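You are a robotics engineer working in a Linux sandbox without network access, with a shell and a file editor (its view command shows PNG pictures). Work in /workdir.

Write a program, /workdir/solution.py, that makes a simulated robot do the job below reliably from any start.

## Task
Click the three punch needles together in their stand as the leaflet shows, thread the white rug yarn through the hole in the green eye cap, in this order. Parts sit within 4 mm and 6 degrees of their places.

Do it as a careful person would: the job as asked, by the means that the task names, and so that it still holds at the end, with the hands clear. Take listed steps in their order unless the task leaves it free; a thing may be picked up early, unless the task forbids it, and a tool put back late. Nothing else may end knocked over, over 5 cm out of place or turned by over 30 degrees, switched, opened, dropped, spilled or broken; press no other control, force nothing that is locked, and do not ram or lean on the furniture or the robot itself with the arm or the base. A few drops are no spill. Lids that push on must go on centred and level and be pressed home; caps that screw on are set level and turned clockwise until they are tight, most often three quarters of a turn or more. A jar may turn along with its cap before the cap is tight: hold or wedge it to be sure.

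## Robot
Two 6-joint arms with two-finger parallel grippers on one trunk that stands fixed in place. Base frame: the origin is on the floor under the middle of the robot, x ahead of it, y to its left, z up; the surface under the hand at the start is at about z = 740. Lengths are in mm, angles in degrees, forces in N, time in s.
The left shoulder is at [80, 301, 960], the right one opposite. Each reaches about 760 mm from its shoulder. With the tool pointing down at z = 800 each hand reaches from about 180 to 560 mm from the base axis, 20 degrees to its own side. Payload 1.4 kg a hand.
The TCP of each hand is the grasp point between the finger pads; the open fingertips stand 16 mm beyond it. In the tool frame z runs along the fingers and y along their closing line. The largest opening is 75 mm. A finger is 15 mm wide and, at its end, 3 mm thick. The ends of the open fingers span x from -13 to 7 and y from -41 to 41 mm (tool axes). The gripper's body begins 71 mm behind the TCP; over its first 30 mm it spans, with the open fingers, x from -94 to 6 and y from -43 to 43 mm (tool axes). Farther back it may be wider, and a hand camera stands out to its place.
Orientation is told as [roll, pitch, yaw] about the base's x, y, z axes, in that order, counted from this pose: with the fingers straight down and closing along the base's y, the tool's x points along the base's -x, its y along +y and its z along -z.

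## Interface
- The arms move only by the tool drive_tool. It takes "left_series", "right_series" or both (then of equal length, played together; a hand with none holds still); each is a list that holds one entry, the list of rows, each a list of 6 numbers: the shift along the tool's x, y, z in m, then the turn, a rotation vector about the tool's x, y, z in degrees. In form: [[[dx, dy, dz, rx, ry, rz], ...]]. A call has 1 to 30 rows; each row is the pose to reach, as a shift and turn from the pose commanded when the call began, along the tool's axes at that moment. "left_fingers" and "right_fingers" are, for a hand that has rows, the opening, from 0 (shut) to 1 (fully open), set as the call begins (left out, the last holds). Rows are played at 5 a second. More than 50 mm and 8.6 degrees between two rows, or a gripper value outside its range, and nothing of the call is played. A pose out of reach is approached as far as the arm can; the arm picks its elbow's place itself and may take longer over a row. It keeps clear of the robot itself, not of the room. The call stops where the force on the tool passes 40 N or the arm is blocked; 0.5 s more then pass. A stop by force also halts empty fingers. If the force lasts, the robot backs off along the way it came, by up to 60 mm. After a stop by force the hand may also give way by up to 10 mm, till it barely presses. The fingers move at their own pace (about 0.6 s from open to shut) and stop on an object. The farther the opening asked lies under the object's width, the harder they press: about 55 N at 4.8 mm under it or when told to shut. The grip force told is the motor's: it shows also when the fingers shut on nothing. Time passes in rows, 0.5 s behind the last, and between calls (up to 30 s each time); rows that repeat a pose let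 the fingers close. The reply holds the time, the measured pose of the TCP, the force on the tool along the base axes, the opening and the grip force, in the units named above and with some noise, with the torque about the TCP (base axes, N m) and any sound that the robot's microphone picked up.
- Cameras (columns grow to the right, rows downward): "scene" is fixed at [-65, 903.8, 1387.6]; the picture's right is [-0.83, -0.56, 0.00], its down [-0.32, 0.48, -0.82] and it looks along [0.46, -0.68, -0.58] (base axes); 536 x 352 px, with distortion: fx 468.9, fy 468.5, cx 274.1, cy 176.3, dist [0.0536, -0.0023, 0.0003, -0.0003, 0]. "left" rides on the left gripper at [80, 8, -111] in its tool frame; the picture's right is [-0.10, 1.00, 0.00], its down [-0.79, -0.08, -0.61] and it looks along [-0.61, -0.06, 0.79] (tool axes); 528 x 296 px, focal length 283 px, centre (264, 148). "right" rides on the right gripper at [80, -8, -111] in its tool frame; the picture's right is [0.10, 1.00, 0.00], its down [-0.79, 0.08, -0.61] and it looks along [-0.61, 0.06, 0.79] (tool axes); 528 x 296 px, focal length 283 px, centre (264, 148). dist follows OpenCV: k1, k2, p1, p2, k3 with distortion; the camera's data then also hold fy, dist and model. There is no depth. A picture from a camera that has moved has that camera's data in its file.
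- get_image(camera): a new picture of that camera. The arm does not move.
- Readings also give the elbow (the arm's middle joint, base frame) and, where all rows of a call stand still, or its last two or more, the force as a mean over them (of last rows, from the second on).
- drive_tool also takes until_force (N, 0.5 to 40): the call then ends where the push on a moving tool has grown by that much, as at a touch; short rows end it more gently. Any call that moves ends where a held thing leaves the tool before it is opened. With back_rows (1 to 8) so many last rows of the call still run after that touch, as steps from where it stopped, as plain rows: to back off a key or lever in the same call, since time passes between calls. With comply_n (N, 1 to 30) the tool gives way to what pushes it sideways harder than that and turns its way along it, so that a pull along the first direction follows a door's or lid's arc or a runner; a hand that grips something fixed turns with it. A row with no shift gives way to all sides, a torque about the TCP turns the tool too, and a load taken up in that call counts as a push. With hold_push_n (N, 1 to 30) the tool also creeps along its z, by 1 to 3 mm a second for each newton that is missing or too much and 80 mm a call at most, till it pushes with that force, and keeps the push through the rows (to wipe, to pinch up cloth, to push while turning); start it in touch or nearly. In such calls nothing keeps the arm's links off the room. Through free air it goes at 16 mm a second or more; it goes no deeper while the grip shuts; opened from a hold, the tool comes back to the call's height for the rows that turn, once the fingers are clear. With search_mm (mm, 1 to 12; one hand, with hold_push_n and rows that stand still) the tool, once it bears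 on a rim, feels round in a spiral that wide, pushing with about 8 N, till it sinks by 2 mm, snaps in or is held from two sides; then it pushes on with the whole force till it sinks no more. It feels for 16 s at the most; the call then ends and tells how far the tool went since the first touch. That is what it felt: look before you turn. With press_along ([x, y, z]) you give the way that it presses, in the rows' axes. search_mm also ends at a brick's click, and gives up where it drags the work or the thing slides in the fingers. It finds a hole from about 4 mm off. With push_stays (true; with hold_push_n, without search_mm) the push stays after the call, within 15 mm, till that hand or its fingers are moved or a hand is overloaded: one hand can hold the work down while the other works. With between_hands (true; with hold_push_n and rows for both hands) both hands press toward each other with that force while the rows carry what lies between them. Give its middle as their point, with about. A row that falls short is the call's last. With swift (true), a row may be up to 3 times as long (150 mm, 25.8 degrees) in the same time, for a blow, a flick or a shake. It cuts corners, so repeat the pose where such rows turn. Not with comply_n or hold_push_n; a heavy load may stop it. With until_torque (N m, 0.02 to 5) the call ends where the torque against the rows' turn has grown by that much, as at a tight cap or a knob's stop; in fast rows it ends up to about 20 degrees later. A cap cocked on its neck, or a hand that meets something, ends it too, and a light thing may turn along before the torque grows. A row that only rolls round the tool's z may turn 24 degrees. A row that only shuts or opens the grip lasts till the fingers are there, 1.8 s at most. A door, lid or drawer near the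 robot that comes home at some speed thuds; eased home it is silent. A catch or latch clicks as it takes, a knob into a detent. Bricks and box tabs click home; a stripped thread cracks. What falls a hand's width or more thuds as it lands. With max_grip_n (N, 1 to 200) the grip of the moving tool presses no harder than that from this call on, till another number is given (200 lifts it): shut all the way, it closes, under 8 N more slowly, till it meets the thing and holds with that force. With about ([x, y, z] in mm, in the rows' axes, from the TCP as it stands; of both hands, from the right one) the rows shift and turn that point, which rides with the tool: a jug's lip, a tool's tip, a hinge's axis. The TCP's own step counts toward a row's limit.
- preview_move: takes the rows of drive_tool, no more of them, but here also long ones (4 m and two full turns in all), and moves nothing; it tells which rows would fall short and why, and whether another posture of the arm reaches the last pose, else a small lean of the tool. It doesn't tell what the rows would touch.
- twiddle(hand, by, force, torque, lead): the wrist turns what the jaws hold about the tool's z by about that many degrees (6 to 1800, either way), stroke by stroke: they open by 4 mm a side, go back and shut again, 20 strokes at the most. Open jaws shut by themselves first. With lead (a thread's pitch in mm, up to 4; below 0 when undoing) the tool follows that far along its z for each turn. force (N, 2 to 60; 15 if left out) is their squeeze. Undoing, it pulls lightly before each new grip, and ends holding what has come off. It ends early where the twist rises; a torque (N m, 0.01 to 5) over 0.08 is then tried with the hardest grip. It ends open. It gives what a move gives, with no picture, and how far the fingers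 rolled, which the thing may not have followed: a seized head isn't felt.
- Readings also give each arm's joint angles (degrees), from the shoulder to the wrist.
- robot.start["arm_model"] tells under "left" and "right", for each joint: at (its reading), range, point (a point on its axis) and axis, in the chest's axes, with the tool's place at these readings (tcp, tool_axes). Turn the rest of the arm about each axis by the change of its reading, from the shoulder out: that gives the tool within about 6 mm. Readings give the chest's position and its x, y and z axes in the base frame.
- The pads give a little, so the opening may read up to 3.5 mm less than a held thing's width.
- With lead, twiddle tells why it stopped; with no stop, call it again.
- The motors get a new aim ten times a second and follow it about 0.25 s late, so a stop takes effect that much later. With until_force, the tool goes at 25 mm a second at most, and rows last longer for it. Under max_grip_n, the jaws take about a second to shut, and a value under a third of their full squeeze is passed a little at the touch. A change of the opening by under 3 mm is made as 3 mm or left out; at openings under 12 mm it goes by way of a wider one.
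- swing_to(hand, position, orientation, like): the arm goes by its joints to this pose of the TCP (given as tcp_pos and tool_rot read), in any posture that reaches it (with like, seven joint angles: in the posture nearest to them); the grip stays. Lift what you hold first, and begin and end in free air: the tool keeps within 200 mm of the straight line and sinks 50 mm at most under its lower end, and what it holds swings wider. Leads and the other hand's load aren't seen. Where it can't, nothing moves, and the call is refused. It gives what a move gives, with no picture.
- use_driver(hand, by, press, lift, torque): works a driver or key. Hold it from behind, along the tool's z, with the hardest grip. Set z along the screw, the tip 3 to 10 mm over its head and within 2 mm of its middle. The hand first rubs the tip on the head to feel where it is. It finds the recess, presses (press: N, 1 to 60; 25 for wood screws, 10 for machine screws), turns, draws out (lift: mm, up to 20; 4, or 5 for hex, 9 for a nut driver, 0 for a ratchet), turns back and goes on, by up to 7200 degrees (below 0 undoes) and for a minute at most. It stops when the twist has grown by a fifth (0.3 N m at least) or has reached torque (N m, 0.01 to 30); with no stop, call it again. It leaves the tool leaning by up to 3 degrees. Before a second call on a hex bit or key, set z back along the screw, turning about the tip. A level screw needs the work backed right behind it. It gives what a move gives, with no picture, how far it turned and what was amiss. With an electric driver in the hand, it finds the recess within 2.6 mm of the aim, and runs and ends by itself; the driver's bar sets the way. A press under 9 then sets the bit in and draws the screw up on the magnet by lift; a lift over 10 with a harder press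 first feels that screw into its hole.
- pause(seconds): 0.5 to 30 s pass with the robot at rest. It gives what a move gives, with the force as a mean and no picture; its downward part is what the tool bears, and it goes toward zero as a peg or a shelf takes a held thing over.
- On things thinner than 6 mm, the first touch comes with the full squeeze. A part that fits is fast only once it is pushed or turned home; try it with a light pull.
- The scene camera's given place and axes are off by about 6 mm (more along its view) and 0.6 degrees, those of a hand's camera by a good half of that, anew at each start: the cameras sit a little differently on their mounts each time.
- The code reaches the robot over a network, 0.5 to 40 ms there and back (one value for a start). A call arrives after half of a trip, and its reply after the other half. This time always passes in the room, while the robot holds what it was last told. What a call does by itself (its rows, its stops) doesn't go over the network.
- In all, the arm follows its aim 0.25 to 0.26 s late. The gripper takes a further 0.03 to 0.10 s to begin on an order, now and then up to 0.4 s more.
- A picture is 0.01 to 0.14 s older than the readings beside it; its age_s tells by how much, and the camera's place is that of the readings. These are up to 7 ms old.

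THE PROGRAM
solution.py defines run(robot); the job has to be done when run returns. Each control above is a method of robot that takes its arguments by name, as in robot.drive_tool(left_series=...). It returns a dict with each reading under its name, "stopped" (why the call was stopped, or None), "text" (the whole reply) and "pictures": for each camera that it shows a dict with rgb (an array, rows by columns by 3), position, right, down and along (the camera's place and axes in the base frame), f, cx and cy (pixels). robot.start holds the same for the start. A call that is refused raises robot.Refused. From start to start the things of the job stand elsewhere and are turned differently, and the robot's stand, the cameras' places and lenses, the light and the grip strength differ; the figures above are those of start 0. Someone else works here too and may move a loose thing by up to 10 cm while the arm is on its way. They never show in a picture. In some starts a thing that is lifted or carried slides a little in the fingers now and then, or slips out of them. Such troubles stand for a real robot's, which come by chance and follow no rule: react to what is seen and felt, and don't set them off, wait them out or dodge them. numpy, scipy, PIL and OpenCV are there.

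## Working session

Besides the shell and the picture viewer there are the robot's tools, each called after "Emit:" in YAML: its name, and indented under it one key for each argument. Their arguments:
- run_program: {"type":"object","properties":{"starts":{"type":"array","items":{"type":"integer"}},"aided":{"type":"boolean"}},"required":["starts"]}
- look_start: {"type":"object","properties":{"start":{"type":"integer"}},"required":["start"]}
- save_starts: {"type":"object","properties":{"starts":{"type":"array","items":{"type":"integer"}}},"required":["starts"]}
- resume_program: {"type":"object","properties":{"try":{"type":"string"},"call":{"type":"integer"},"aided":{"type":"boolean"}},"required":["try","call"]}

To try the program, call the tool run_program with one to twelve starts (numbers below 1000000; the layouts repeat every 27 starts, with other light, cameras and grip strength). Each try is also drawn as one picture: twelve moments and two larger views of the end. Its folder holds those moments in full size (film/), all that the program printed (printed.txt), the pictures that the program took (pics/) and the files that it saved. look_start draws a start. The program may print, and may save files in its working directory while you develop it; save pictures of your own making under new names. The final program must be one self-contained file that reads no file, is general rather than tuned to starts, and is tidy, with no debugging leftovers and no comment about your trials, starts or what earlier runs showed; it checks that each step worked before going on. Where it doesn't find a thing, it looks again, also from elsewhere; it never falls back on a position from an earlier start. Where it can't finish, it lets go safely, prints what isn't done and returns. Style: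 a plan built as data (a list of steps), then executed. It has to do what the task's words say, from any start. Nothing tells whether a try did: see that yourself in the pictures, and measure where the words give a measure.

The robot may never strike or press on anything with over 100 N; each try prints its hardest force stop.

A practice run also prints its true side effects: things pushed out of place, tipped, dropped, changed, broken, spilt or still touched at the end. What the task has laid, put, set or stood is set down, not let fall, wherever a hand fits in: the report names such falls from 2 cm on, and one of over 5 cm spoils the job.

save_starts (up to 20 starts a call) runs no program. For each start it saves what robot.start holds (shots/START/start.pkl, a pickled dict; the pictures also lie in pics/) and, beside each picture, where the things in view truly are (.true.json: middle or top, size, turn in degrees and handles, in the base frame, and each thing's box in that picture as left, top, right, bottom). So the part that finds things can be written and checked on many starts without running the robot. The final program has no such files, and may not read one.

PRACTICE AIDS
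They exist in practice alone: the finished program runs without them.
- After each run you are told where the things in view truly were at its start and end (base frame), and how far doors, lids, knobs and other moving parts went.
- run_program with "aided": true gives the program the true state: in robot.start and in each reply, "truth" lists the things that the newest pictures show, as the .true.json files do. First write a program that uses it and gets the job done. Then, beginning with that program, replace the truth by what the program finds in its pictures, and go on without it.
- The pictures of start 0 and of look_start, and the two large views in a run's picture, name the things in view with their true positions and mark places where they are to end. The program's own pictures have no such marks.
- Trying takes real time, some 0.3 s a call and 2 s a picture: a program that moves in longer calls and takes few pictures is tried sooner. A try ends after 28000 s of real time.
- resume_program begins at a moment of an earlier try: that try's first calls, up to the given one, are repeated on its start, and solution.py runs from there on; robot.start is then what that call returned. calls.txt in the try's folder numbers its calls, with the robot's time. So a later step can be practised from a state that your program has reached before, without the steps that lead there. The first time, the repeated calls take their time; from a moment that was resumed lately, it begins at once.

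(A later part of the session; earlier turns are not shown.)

```bash
cd /workdir && wc -l src/*.py && cat src/pb_yarn.py
```

```text
    14 src/p0_head.py
   215 src/p1_geom.py
   123 src/p2_room.py
   320 src/p3_sight.py
    85 src/p4_things.py
   132 src/p5_belief.py
   192 src/p6_arm.py
   268 src/p7_cell.py
   155 src/p8_a_furniture.py
   344 src/p8_survey.py
   220 src/p9_grasps.py
   274 src/pa_steps.py
   151 src/pb_yarn.py
   316 src/pc_thread.py
   133 src/pd_plan.py
  2942 total
# ---------------------------------------------------------------- finding the yarn

YARN_LEVEL = TABLE + 1.5


def strands(picture, width):
    """From 0 to 1, where a picture shows a white line on something darker, about so many pixels wide."""
    blue = cv2.GaussianBlur(picture.rgb[..., 2], (0, 0), 0.25 * width)
    size = 2 * round(width) + 3
    ground = cv2.morphologyEx(blue, cv2.MORPH_OPEN, cv2.getStructuringElement(cv2.MORPH_ELLIPSE, (size, size)))
    return np.clip(2.5 * (blue - ground) / (ground + 25) - 0.15, 0, 1) * paleness(picture) ** 0.5


def follow_strand(value, start, direction, step, most=1000.0):
    """Points along a line on the table, as far as value(points) shows it."""
    path, turns = [start], np.arange(-44.0, 45, 4)
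    while len(path) * step < most:
        ways = heading(direction + turns)
        values = value(path[-1] + ways[:, None] * step * np.array([0.7, 1.2, 1.8, 2.5])[:, None])
        k = np.argmax(values.mean(-1) * (1 - (turns / 90) ** 2))
        if values[k].max() < 0.22:
            break
        path.append(path[-1] + step * ways[k])
        direction += turns[k]
    path = np.array(path)
    return path[:1 + max([0, *np.flatnonzero(value(path) > 0.22)])]


def strand_through(value, seed, step):
    """The whole line that passes through a point."""
    directions = np.arange(0.0, 180, 10)
    probes = seed + heading(directions)[:, None] * step * np.linspace(-3, 3, 9)[:, None]
    direction = directions[value(probes).mean(-1).argmax()]
    return np.vstack([follow_strand(value, seed, direction + 180, step)[:0:-1], follow_strand(value, seed, direction, step)])


def spot_yarn(pictures, shapes):
    """The yarn on the table as a line of points that begins at its free end, or None."""
    total = weights = 0
    for picture in pictures:
        line, weight = in_plan(picture, strands(picture, 2.5), YARN_LEVEL, shapes)
        total, weights = total + weight**2 * line, weights + weight**2
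    wood = pale_plan(pictures, TABLE) < -0.2
    plan = (total / (weights + 0.002) * (ndimage.uniform_filter(1.0 * wood, 9) > 0.3)).astype(np.float32)
    plan = np.pad(plan[1:-1, 1:-1], 1)

    def value(points):
        return lookup(plan, (points[..., :2] - PLAN_CORNER) / PLAN_STEP)

    fresh, ends = cv2.GaussianBlur(plan, (0, 0), 1.0), []
    while fresh.max() > 0.2:
        seed = plan_points(YARN_LEVEL).reshape(-1, 3)[fresh.argmax()]
        line = strand_through(value, seed, 4.0)
        for cell in np.round((line[:, :2] - PLAN_CORNER) / PLAN_STEP).astype(int):
            cv2.circle(fresh, tuple(map(int, cell)), 3, 0, -1)
        for way in (line, line[::-1]) if len(line) > 20 else ():
            ahead = way[0] + heading(bearing(way[0] - way[3]) + np.arange(-60, 61, 15)) * np.array([[[10]], [[20]], [[30]]])
            clear = lookup(wood.astype(np.float32), (ahead[..., :2] - PLAN_CORNER) / PLAN_STEP).mean()
            ends.append((clear**2 * value(way).sum(), way))
    return max(ends, key=lambda end: end[0])[1] if ends else None


def point_along(line, distance):
    lengths = np.concatenate([[0], np.cumsum(norm(np.diff(line, axis=0)))])
    return np.stack([np.interp(distance, lengths, column) for column in line.T], -1)


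def length_of(line):
    return norm(np.diff(line, axis=0)).sum()


def retrace(picture, line):
    """A line on the table as a close picture of its beginning shows it, or None."""
    image = strands(picture, 3 * picture.f[0] / norm(picture.local(line[0])))

    def value(points):
        return lookup(image, picture.project(points)) * picture.shows(points)

    near, far = point_along(line, [15, 40])
    shifts = np.array(list(itertools.product(range(-12, 13), range(-12, 13), [0])))
    fits = value(point_along(line, np.arange(15, 41, 2.5)) + shifts[:, None]).mean(-1) / (1 + norm(shifts) / 40)
    seed = point_along(line, 27) + shifts[fits.argmax()]
    found = strand_through(value, seed, 1.5)
    if length_of(found) < 35:
        return None
    k = norm(found - seed).argmin()
    found = found if np.gradient(found, axis=0)[k] @ (far - near) > 0 else found[::-1]
    return np.vstack([found, line[norm(line - found[-1]).argmin() + 2:]]) if norm(line - found[-1]).min() < 8 else found


def find_yarn(cell):
    """Trace the yarn from close above until its end stays where it was seen before."""
    near = None if cell.yarn is None else cell.yarn[0]
    guesses = (spot_yarn(pictures, [cell.shape("stand")]) for pictures in searches(cell, near))
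    for line in itertools.chain([cell.yarn], guesses):
        for _ in range(4):
            if line is None:
                break
            end, picture = line[0], cell.view(point_along(line, 15), (0, 25))
            line = retrace(picture, line)
            if line is not None and norm(line[0] - end) < 15 and picture.shows(line[0], 15):
                cell.yarn = line
                return
    raise Trouble("the end of the yarn is not to be found")


def yarn_likeness(pictures, points):
    """From 0 to 1, how well the pictures agree on yarn at points in space; before a pale ground they cannot tell."""
    value = 1
    for picture in pictures:
        width = 3 * picture.f[0] / norm(picture.local(points.reshape(-1, 3).mean(0)))
        blind = cv2.blur(paleness(picture) * np.clip((picture.rgb.min(-1) - 60) / 100, 0, 1), (5 * round(width) + 1,) * 2)
        image = np.maximum(cv2.GaussianBlur(strands(picture, width), (0, 0), 0.25 * width), np.clip(blind - 0.4, 0, 0.25))
        value = value * np.where(picture.shows(points), lookup(image, picture.project(points)), 0.25) ** (1 / len(pictures))
    return value


def grid(lengths, reach):
    across = np.arange(-reach, reach + 0.1, 0.5)
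    return np.stack(np.meshgrid(lengths, across, across, indexing="ij"), -1)


def trace_end(pictures, root, reach=14.0):
    """The yarn in space, a point for each millimetre along the x of root, from near its origin to the tip."""
    local = grid(np.arange(55.0), reach)
    value = yarn_likeness(pictures, carry(root, local))
    bends = -0.03 * np.sum(np.square(np.mgrid[-3:4, -3:4]), 0)
    totals = [-0.15 * np.sum(local[0] ** 2, -1)]
    for layer in value[1:]:
        totals.append(ndimage.grey_dilation(totals[-1], structure=bends, mode="constant", cval=-99) + layer - 0.35)
    cells = [np.unravel_index(np.argmax(totals), value.shape)]
    while cells[0][0] > 0:
        x, y, z = cells[0]
        dy, dz = np.unravel_index(np.argmax(np.pad(totals[x - 1], 3, constant_values=-99)[y:y + 7, z:z + 7] + bends), (7, 7))
        cells.insert(0, (x - 1, y + dy - 3, z + dz - 3))
    line = local[tuple(np.transpose(cells))]
    line[:, 1:] = ndimage.gaussian_filter1d(line[:, 1:], 1.0, axis=0, mode="nearest")
    return carry(root, line)


def watch(cell, target, way, hands):
    """Two pictures of a spot, square to a direction and to each other, with nothing pale behind it."""
    pale = cell.furniture["leaflet"] + cell.furniture["skein"]

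    def plain(sights):
        behind = target + sights[:, None] * np.arange(0.0, 330, 10)[:, None]
        return np.clip(clearance(behind, 0, pale, 25).min(-1) / 25, 0.1, 1) * (1 - (sights @ way) ** 2) ** 2

    first = cell.view(target, (0, 62), hands, plain)
    normal = unit(np.cross(target - pos(first.place), way))
    return [first, cell.view(target, (0, 62), (first.camera,), lambda sights: plain(sights) * np.minimum(np.abs(sights @ normal), 0.85) ** 2)]
```

```bash
cd /workdir && cat src/pc_thread.py src/pd_plan.py
```

```text
# ---------------------------------------------------------------- threading the eye

YARN_ROOT = at(7, 0, 14.3)  # where yarn that was pinched off the table leaves the fingers, in the tool frame
YARN_PAD = np.array([-2.0, 0, 10])  # where the fingers take an end that stands free
YARN_OUT, YARN_OPENING, PULL_LENGTH, ENOUGH_THROUGH = 32, 14.0, 65.0, 40.0
SQUARE, ASKEW = np.array([10, 13, 9]), np.array([40, 35, 12])  # limits to the angles of a pinch: for threading, for moving the yarn
STRAIGHT_END = carry(YARN_ROOT, np.arange(YARN_OUT)[:, None] * [1, 0, 0])


def eye_of(cell):
    """The middle of the eye, with x along its hole."""
    return cell.place(EYED) @ at(z=EYE_CENTRE)


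def eye_shapes(cell):
    return [cell.shape(EYED), Box(eye_of(cell), np.array([2.0, 2 * EYE_RADIUS + 2, 2 * EYE_RADIUS + 2]))]


def frame_toward(way):
    """The attitude of a tool that points down with its x along a direction."""
    return frame_along(way)[..., [2, 0, 1]] * [1, -1, -1]


def scatter_about(rng, frame, limits, count):
    """Random attitudes, turned from a frame about its z, y and x in turn by at most the limits."""
    z, y, x = (rng.uniform(-1, 1, (count, 3)) * limits).T
    return frame @ about(2, z) @ about(1, y) @ about(0, x)


def offering(attitudes, point, spot):
    """Tool poses that bring a point of the tool to a spot."""
    return pose(attitudes, spot - spin(attitudes, point))


def plan_take(cell, hand, far, firm):
    """The score and the tool pose of the best way to pinch an end that has come through the eye."""
    count, rng, along = 4000, cell.rng, unit(far[-1] - far[0])
    attitudes = scatter_about(rng, frame_toward(along), (0, 0, 100), count) @ about(2, rng.uniform(-30, 30, count))
    attitudes = attitudes @ about(1, rng.uniform(-65, 65, count)) @ about(2, rng.choice([0, 180], count))
    spots = rng.integers(len(far) // 3, len(far) - 1, count)
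    tools = offering(attitudes, YARN_PAD, far[spots])
    scores = ease(cell, hand, np.array([tools @ at(z=-30), tools, shifted(tools, 15 * along)]), YARN_OPENING,
                  cell.shapes([EYED, "yarn"]), eye_shapes(cell) + firm)
    scores *= np.minimum(1, (len(far) - spots) / 9) * (1 - np.abs(attitudes[..., 1] @ along))
    return scores.max(), tools[scores.argmax()]


def plan_feed(cell, hand, held):
    """The score, direction and attitude of the best way to push an end, held as given, into the eye.

    A way counts for more when the other hand can take the end over behind the eye.
    """
    eye, offers = eye_of(cell), [(0, None, None)]
    for way, liking in ((rot(eye)[:, 0], 1), (-rot(eye)[:, 0], 0.7)):
        attitudes = scatter_about(cell.rng, frame_toward(way), (38, 38, 125), 6000)
        slant = np.hypot(angle_between(spin(attitudes, held[-1] - held[-9]), way), 0.6 * angle_between(attitudes[..., 0], way))
        attitudes, slant = attitudes[slant < 40], slant[slant < 40]
        inside = offering(attitudes, held[4], pos(eye))
        stations = np.array([offering(attitudes, held[-1], pos(eye) - 14 * way), inside, inside @ at(-4, 0, -30)])
        scores = ease(cell, hand, stations, 3.0, cell.shapes([EYED, "yarn"]), eye_shapes(cell)) / (1 + (slant / 22) ** 2)
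        scores *= liking * np.minimum(1 - attitudes[:, 2, 2] / 1.3, 1)
        for _ in range(3):
            if scores.max(initial=0) > 0:
                k = scores.argmax()
                holder = arm_shapes(hand, cell.arms[hand].joints_for(inside[k]), inside[k], 0)
                take, _ = plan_take(cell, OTHER[hand], carry(inside[k], held[4:]), holder)
                offers.append((scores[k] * min(1, 0.4 + 1.5 * take), way, attitudes[k]))
                scores *= angle_between(attitudes[..., 2], attitudes[k, :, 2]) > 25
    return max(offers, key=lambda offer: offer[0])


def plan_pull(cell, hand, way):
    """The end pose of the best way for a pinching hand to draw the yarn on, away from the eye."""
    count, rng, tool = 2500, cell.rng, cell.arms[hand].tool
    aside, length = rng.uniform(-75, 75, count), rng.uniform(0.2, 1, count) * PULL_LENGTH
    slope, bend = rng.uniform(-0.7, 0.2, count), rng.normal(size=(count, 3)) * 20
    moves = length[:, None] * unit(heading(bearing(way) + aside) + slope[:, None] * UP)
    stations = [offering(turn(f * bend) @ rot(tool), YARN_PAD, carry(tool, YARN_PAD) + f * moves) for f in (0.2, 0.4, 0.7, 1)]
    scores = ease(cell, hand, np.array([*stations, stations[-1] @ at(z=-25)]), 6.0, cell.shapes([EYED, "yarn"]), eye_shapes(cell))
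    scores *= (length / PULL_LENGTH) ** 2 / (1 + (aside / 70) ** 2 + (slope + 0.45) ** 2 + (norm(bend) / 100) ** 2)
    if not scores.any():
        raise Trouble("there is no room to draw the yarn on")
    return stations[-1][scores.argmax()]


@dataclass
class Pinch:
    """A way to pinch the yarn off the table."""
    hand: str
    out: float  # how far from its end
    side: int  # the end then stands out on this side of the tool's x
    angles: np.ndarray  # the tool's turn from the yarn's direction, its pitch and its roll
    score: float


def pinching(spots, ways, angles=np.zeros(3)):
    """Tool poses with the fingertips on the table at spots and with x along directions, but for some angles."""
    attitudes = frame_toward(ways) @ about(2, angles[..., 0]) @ about(1, angles[..., 1]) @ about(0, angles[..., 2])
    rise, bank = attitudes[..., 2, :1], attitudes[..., 2, 1:2]
    toward_low_corner = np.clip(20 * rise, -5, 5)
    lift = 0.5 + 7 * np.abs(rise) - toward_low_corner * rise + (YARN_OPENING / 2 + 3) * np.abs(bank)
    return offering(attitudes, FINGER_TIP.mean(0) - toward_low_corner * [1, 0, 0], spots * [1, 1, 0] + (TABLE + lift) * UP)


def pinch_at(line, out, side, angles):
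    front, back = point_along(line, [out, out + 14])
    return pinching((front + back) / 2, side * (front - back), angles)


def plan_pinch(cell, hand, out, side, limits):
    """The best way for a hand to pinch the yarn at a place, as squarely as its reach allows."""
    angles = cell.rng.uniform(-1, 1, (300, 3)) * limits * np.minimum(np.linspace(0, 2, 300), 1)[:, None]
    scores = pinch_ease(cell, hand, pinch_at(cell.yarn, out, side, angles)) / (1 + norm(angles / ASKEW) ** 2)
    return Pinch(hand, out, side, angles[scores.argmax()], scores.max())


def pinch_ease(cell, hand, tools):
    return ease(cell, hand, from_above(shifted(tools, 3.5 * UP)), YARN_OPENING, cell.shapes(["yarn"]))


def pinch_yarn(cell, pinch):
    """Pinch the yarn off the table, and tell how much of it then stands out before the fingers."""
    hand, arm = pinch.hand, cell.arms[pinch.hand]

    def target(height):
        return shifted(pinch_at(cell.yarn, pinch.out, pinch.side, pinch.angles), height * UP)

    cell.park(OTHER[hand])
    arm.set_fingers(YARN_OPENING)
    cell.go(hand, arm.joints_for(target(35)))
    if pinch.out == YARN_OUT and pinch.side > 0:
        closer = retrace(cell.look(hand), cell.yarn)
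        if closer is not None and norm(closer[0] - cell.yarn[0]) < 15:
            cell.yarn = closer
    arm.slide(target(7))
    arm.settle(target(6), FINGER_TIP.mean(0), 1.2)
    arm.hold_still(3)
    free = arm.force[2]
    for height in (3, 1, -0.5, -2, -3.5, -5, -6.5, -8, -10):
        arm.creep(target(height), FINGER_TIP.mean(0), rows=3)
        arm.hold_still(3)
        if height < 0 and arm.force[2] > max(4.5, free + 2):
            break
    arm.set_fingers(0)
    arm.hold_still(2)
    cell.yarn_hand, cell.pinch = hand, pinch
    arm.slide(shifted(arm.tool, HOVER * UP))
    first = cell.look(hand)
    arm.slide(max((arm.tool @ at(0, side, -10) for side in (-15, 15)),
                  key=lambda tool: np.nan_to_num(cell.room(hand, arm.joints_for(tool), cell.obstacles(hand)), nan=-99)))
    second = cell.look(hand)
    first.place = second.place  # only what has come along with the hand shows alike in both
    return carry(inverse(arm.tool), trace_end([first, second], arm.tool @ YARN_ROOT))


def lay_yarn(cell):
    """Lay the held yarn down where its end can be taken for the eye."""
    hand = cell.yarn_hand
    arm, spots = cell.arms[hand], free_spots(cell, 4000, 55, ["yarn"])
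    ways = unit(spots - cell.yarn[len(cell.yarn) // 2]) * [1, 1, 0]
    ways = heading(bearing(ways) + cell.rng.uniform(-75, 75, len(spots)))
    places = pinching(spots, cell.pinch.side * ways, cell.pinch.angles * [0, 1, 0])
    feeds = {other: plan_feed(cell, other, STRAIGHT_END)[0] for other in HANDS}
    scores = np.max([both(pinch_ease(cell, other, pinching(spots, ways)), feeds[other]) for other in HANDS], 0) + 0.02
    for drawn in (0, -50):
        scores = np.minimum(scores, pinch_ease(cell, hand, shifted(places, drawn * ways)))
    scores /= 1 + (norm(spots - cell.yarn[-1]) / 450) ** 6 + norm(spots - cell.yarn[0]) / 1000
    if not scores.any():
        raise Trouble("there is no place to lay the yarn")
    place, way = places[scores.argmax()], ways[scores.argmax()]
    cell.go(hand, arm.joints_for(shifted(place, HOVER * UP - 50 * way)), 20.0)
    arm.slide(shifted(place, 8 * UP - 50 * way), shifted(place, 4 * UP))
    cell.yarn_hand, cell.yarn = None, carry(place, FINGER_TIP.mean(0)) + np.arange(YARN_OUT + 7, -30, -4)[:, None] * way
    let_go(cell, hand, YARN_OPENING)


def take_yarn(cell):
    """Take the yarn near its end with a hand that can bring it to the eye, if need be by way of a better place."""
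    feeds = {hand: plan_feed(cell, hand, STRAIGHT_END)[0] for hand in HANDS}
    for relays_left in (3, 2, 1, 0):
        find_yarn(cell)
        outs = [out for out in (YARN_OUT, 70, 110, 160, 220) if out == YARN_OUT or out + 20 < length_of(cell.yarn)]
        pinch = max((plan_pinch(cell, hand, YARN_OUT, 1, SQUARE) for hand in HANDS), key=lambda way: both(way.score, feeds[way.hand]))
        direct = both(pinch.score, feeds[pinch.hand]) > (min(EASY_ENOUGH, 0.6 * max(feeds.values())) if relays_left else 0)
        if not direct:
            pinch = max((plan_pinch(cell, *way, ASKEW) for way in itertools.product(HANDS, outs, (1, -1))),
                        key=lambda way: min(way.score, 0.3) / way.out)
        if pinch.score <= 0:
            break
        held = pinch_yarn(cell, pinch)
        if direct and 20 < len(held) < 48:
            return
        lay_yarn(cell)
    raise Trouble("the end of the yarn cannot be taken", "yarn")


def beyond_eye(cell, way, hands):
    """The yarn behind the eye, from there to its tip; None unless it passes through the hole."""
    pictures = watch(cell, pos(eye_of(cell)) + 8 * way, way, hands)
    root, local = pose(frame_toward(way), pos(eye_of(cell))), grid(np.arange(-3.0, 7), 12)
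    value = yarn_likeness(pictures, carry(root, local)).mean(0)
    crossing = local[3].reshape(-1, 3)[value.argmax()]
    if value.max() < 0.35 or norm(crossing) > 4.5:
        return None
    return trace_end(pictures, root @ pose(about(1, -25), crossing), 20)


def feed_yarn(cell):
    """Push the held end into the eye as far as the fingers can go."""
    hand = cell.yarn_hand
    arm, watcher = cell.arms[hand], OTHER[hand]
    held = carry(inverse(arm.tool), trace_end([cell.look(hand)], arm.tool @ YARN_ROOT))
    way, attitude = None, None

    def target(point, before):
        return offering(attitude, point, pos(eye_of(cell)) - before * way)

    for _ in range(6):
        if not 16 < len(held) < 52:
            raise Trouble("the yarn has slipped in the fingers", "yarn")
        if way is None or angle_between(attitude @ (held[-1] - held[-9]), way) > 30:
            _, way, attitude = plan_feed(cell, hand, held)
            if way is None:
                raise Trouble("the yarn cannot be brought to the eye", "yarn")
            cell.park(watcher)
            cell.go(hand, arm.joints_for(shifted(target(held[-1], 22), 12 * UP)), 20.0)
        cell.look(hand)
        arm.slide(target(held[-1], 14))
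        pictures = [cell.look(hand), *watch(cell, carry(arm.tool, held[len(held) // 2]), way, (watcher,))]
        held = carry(inverse(arm.tool), trace_end(pictures, arm.tool @ YARN_ROOT))
        if len(held) <= 16 or angle_between(attitude @ (held[-1] - held[-9]), way) > 40:
            continue
        arm.settle(target(held[-1], 4), held[-1], 0.9, LAX)
        for point in (*held[-4:8:-6], held[4]):
            arm.creep(target(point, 0), point, LAX, 5)
        far = beyond_eye(cell, way, (watcher,))
        if far is not None and length_of(far) > 0.5 * len(held):
            cell.yarn_way, cell.far_end = way, far
            return
        arm.slide(target(held[-1], 14), pace=5)
    raise Trouble("the yarn does not go into the eye", "yarn")


def leave_yarn(cell, hand):
    """Let go of the yarn at the eye and back away from it."""
    arm = cell.arms[hand]
    arm.set_fingers(8)
    if cell.yarn_hand == hand:
        cell.yarn_hand = None
    arm.slide(arm.tool @ at(-3, 0, -27), pace=5)
    back_off(cell, hand, True)
    cell.park(hand)


def hanging_end(cell):
    """The end of the yarn behind the eye, once no hand holds it."""
    for _ in range(3):
        far = beyond_eye(cell, cell.yarn_way, HANDS)
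        if far is not None and len(far) >= 5:
            return far
    cell.far_end = None
    cell.furniture.pop("yarn", None)
    raise Trouble("the yarn has come out of the eye", "yarn")


def take_over(cell, hand, tool):
    """Pinch the end behind the eye with a hand at a pose; if something is in its way, it draws back and tells so."""
    arm, grasp = cell.arms[hand], inverse(eye_of(cell)) @ tool
    arm.set_fingers(YARN_OPENING)
    cell.go(hand, arm.joints_for(tool @ at(z=-30)))
    cell.look(hand)
    try:
        arm.slide(eye_of(cell) @ grasp @ at(z=-10), pace=6)
        cell.look(hand)
        arm.slide(eye_of(cell) @ grasp, pace=4)
        arm.settle(eye_of(cell) @ grasp, YARN_PAD, 1.2, LAX)
    except Trouble:
        arm.slide(arm.tool @ at(z=-30), pace=6)
        cell.park(hand)
        return False
    arm.set_fingers(0)
    return True


def draw_yarn(cell):
    """Take the end behind the eye and draw it on until it hangs there by itself."""
    way, top, refusals = cell.yarn_way, pos(eye_of(cell)) - 20 * UP, 0
    cell.furniture["yarn"] = [Rod(top + 25 * side * way, top + 45 * side * way - 130 * UP, 12) for side in (-1, 1)]
    far = cell.far_end if cell.yarn_hand else hanging_end(cell)
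    for _ in range(7):
        holder = cell.yarn_hand
        if not holder and length_of(far) > ENOUGH_THROUGH:
            return
        firm = cell.arm_shapes(holder) if holder else []
        (score, tool), hand = max(((plan_take(cell, hand, far, firm), hand) for hand in HANDS if hand != holder),
                                  key=lambda offer: offer[0][0])
        if score > (0.08 if holder else 0) and not (holder and refusals > 1):
            if not holder:
                cell.park(OTHER[hand])
            if not take_over(cell, hand, tool):
                refusals += 1
                continue
            cell.yarn_hand = hand
            if holder:
                leave_yarn(cell, holder)
            cell.arms[hand].slide(plan_pull(cell, hand, way), pace=5)
        if cell.yarn_hand:
            leave_yarn(cell, cell.yarn_hand)
        far = hanging_end(cell)
    raise Trouble("the yarn cannot be drawn far enough through the eye")


def check_eye(cell):
    """Turn the threaded eye back if the yarn has turned it, and see that the yarn still hangs in it."""
    square_eye(cell, EYED)
    hanging_end(cell)
# ---------------------------------------------------------------- the plan

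TRIES = 6


@dataclass
class Step:
    words: str
    action: callable
    subject: str = None  # when this is undone, so is the step
    arguments: tuple = ()
    stage: str = ""  # within a stage, the steps on one subject need not wait for those on another
    needed: bool = True
    done: bool = False
    failures: int = 0


def finish(cell):
    for hand in HANDS:
        cell.park(hand)


def make_plan(cell):
    """The leaflet's steps, each for the three needles, the hardest to get at first; then the yarn."""
    def remoteness(colour):
        return carry(cell.place("stand"), [*HOLES[colour], 0])[0] + 40 * (colour == "blue")

    plan, colours = [Step("find the stand", find_stand, "stand")], sorted(COLOURS, key=remoteness, reverse=True)
    for kind in KINDS:
        if kind == "handle":
            loose = [(f"{colours[k]} handle", colours[:k]) for k in (1, 2)] + [(f"{colour} cap", colours) for colour in colours]
            plan += [Step(f"lay the {name} handy", make_handy, None, (name, before), needed=False) for name, before in loose]
        for name in (f"{colour} {kind}" for colour in colours):
            plan.append(Step(f"put the {name} in its place", set_in_place, name, (name,), kind))
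            if kind != "point":
                plan.append(Step(f"click the {name} home", click, name, (name,), kind))
            if kind == "cap":
                plan.append(Step(f"turn the eye of the {name} across the stand", square_eye, name, (name,), kind))
    return plan + [Step("take the end of the yarn", take_yarn, "yarn"),
                   Step("push the yarn into the green eye", feed_yarn, "yarn"),
                   Step("draw the yarn through the green eye", draw_yarn, "yarn"),
                   Step("check the threaded eye", check_eye, "yarn"),
                   Step("take the hands away", finish)]


def put_aside(cell, name):
    """Lay a held part down wherever it can be taken again."""
    hand = cell.parent(name)
    check_hold(cell, name)
    places, scores = relay_places(cell, name, seat_table(cell, name))
    for height in (0, 5, 12):
        score, place = plan_laying(cell, hand, name, cell.belief.relative(name), 0, shifted(places, height * UP), scores)
        if score > 0:
            return lay_down(cell, name, place)
    raise Trouble(f"there is no place to lay the {name}")


def back_off(cell, hand, empty):
    """Lift a hand out from among the things; an empty one close to the other arm goes the way that parts them most."""
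    arm, other = cell.arms[hand], cell.arm_shapes(OTHER[hand])
    ways = np.array([HOVER * UP, HOVER / 3 * UP])
    if empty and clearance(*cell.arm_balls(hand, arm.q, cell.hand_balls(hand)), other).min() < 40:
        ways = unit(cell.rng.normal(size=(150, 3)) + 0.5 * UP) * HOVER
        q = arm.joints_for(shifted(arm.tool, np.array([0.15, 0.5, 1])[:, None, None] * ways))
        ways = ways[np.argsort(-np.nan_to_num(cell.room(hand, q, cell.obstacles(hand), reach=60).sum(0), nan=-999))]
    elif pos(arm.tool)[2] > STAND_TOP + 150:
        return
    for way in ways[joint_room(arm.joints_for(shifted(arm.tool, ways))) > 0][:1]:
        arm.slide(shifted(arm.tool, way), pace=8)


def clear_hand(cell, hand):
    """Leave a hand empty and out of the way, with what it held laid down."""
    arm = cell.arms[hand]
    if np.abs(arm.q - PARK).max() < 3:
        return
    if cell.yarn_hand == hand and cell.far_end is not None:
        return leave_yarn(cell, hand)
    empty = not cell.held_by(hand) and cell.yarn_hand != hand
    if empty and arm.opening == 0 and arm.gap > 2:
        arm.set_fingers(arm.gap + 16)
    back_off(cell, hand, empty)
    for name in cell.held_by(hand):
        put_aside(cell, name)
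    if cell.yarn_hand == hand:
        lay_yarn(cell)
    cell.park(hand)


def recover(cell):
    """Clear both hands, trying again where that goes wrong itself."""
    for hand in sorted(HANDS, key=lambda hand: bool(cell.held_by(hand)) or cell.yarn_hand == hand) * 3:
        try:
            clear_hand(cell, hand)
        except (Trouble, cell.robot.Refused) as trouble:
            print(f"While clearing the {hand} hand: {trouble}")


def next_step(plan):
    """The first step that is not done; one that has failed twice lets the others of its stage go first."""
    waiting = [step for step in plan if not step.done and (step.needed or step.failures < 2)]
    ready = [step for k, step in enumerate(waiting) if k == 0 or step.stage and step.stage == waiting[0].stage
             and all(earlier.subject != step.subject for earlier in waiting[:k])]
    return min(ready, key=lambda step: step.failures // 2, default=None)


def execute(cell, plan):
    """Do the steps, until all are done or one keeps failing; tells whether all are."""
    while step := next_step(plan):
        if step.failures >= TRIES:
            return False
        try:
            step.action(cell, *step.arguments)
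            step.done = True
        except (Trouble, cell.robot.Refused) as trouble:
            print(f"Could not {step.words}: {trouble}")
            step.failures += 1
            undone = {getattr(trouble, "undone", None), "yarn" if cell.far_end is None else None} - {None}
            recover(cell)
            for other in plan:
                other.done &= other.subject not in undone
    return True


def run(robot):
    cell = Cell(robot)
    plan = [Step("look the table over", survey)]
    if execute(cell, plan):
        plan += make_plan(cell)
        execute(cell, plan)
    for step in plan:
        if step.needed and not step.done:
            print(f"Not done: {step.words}")
```

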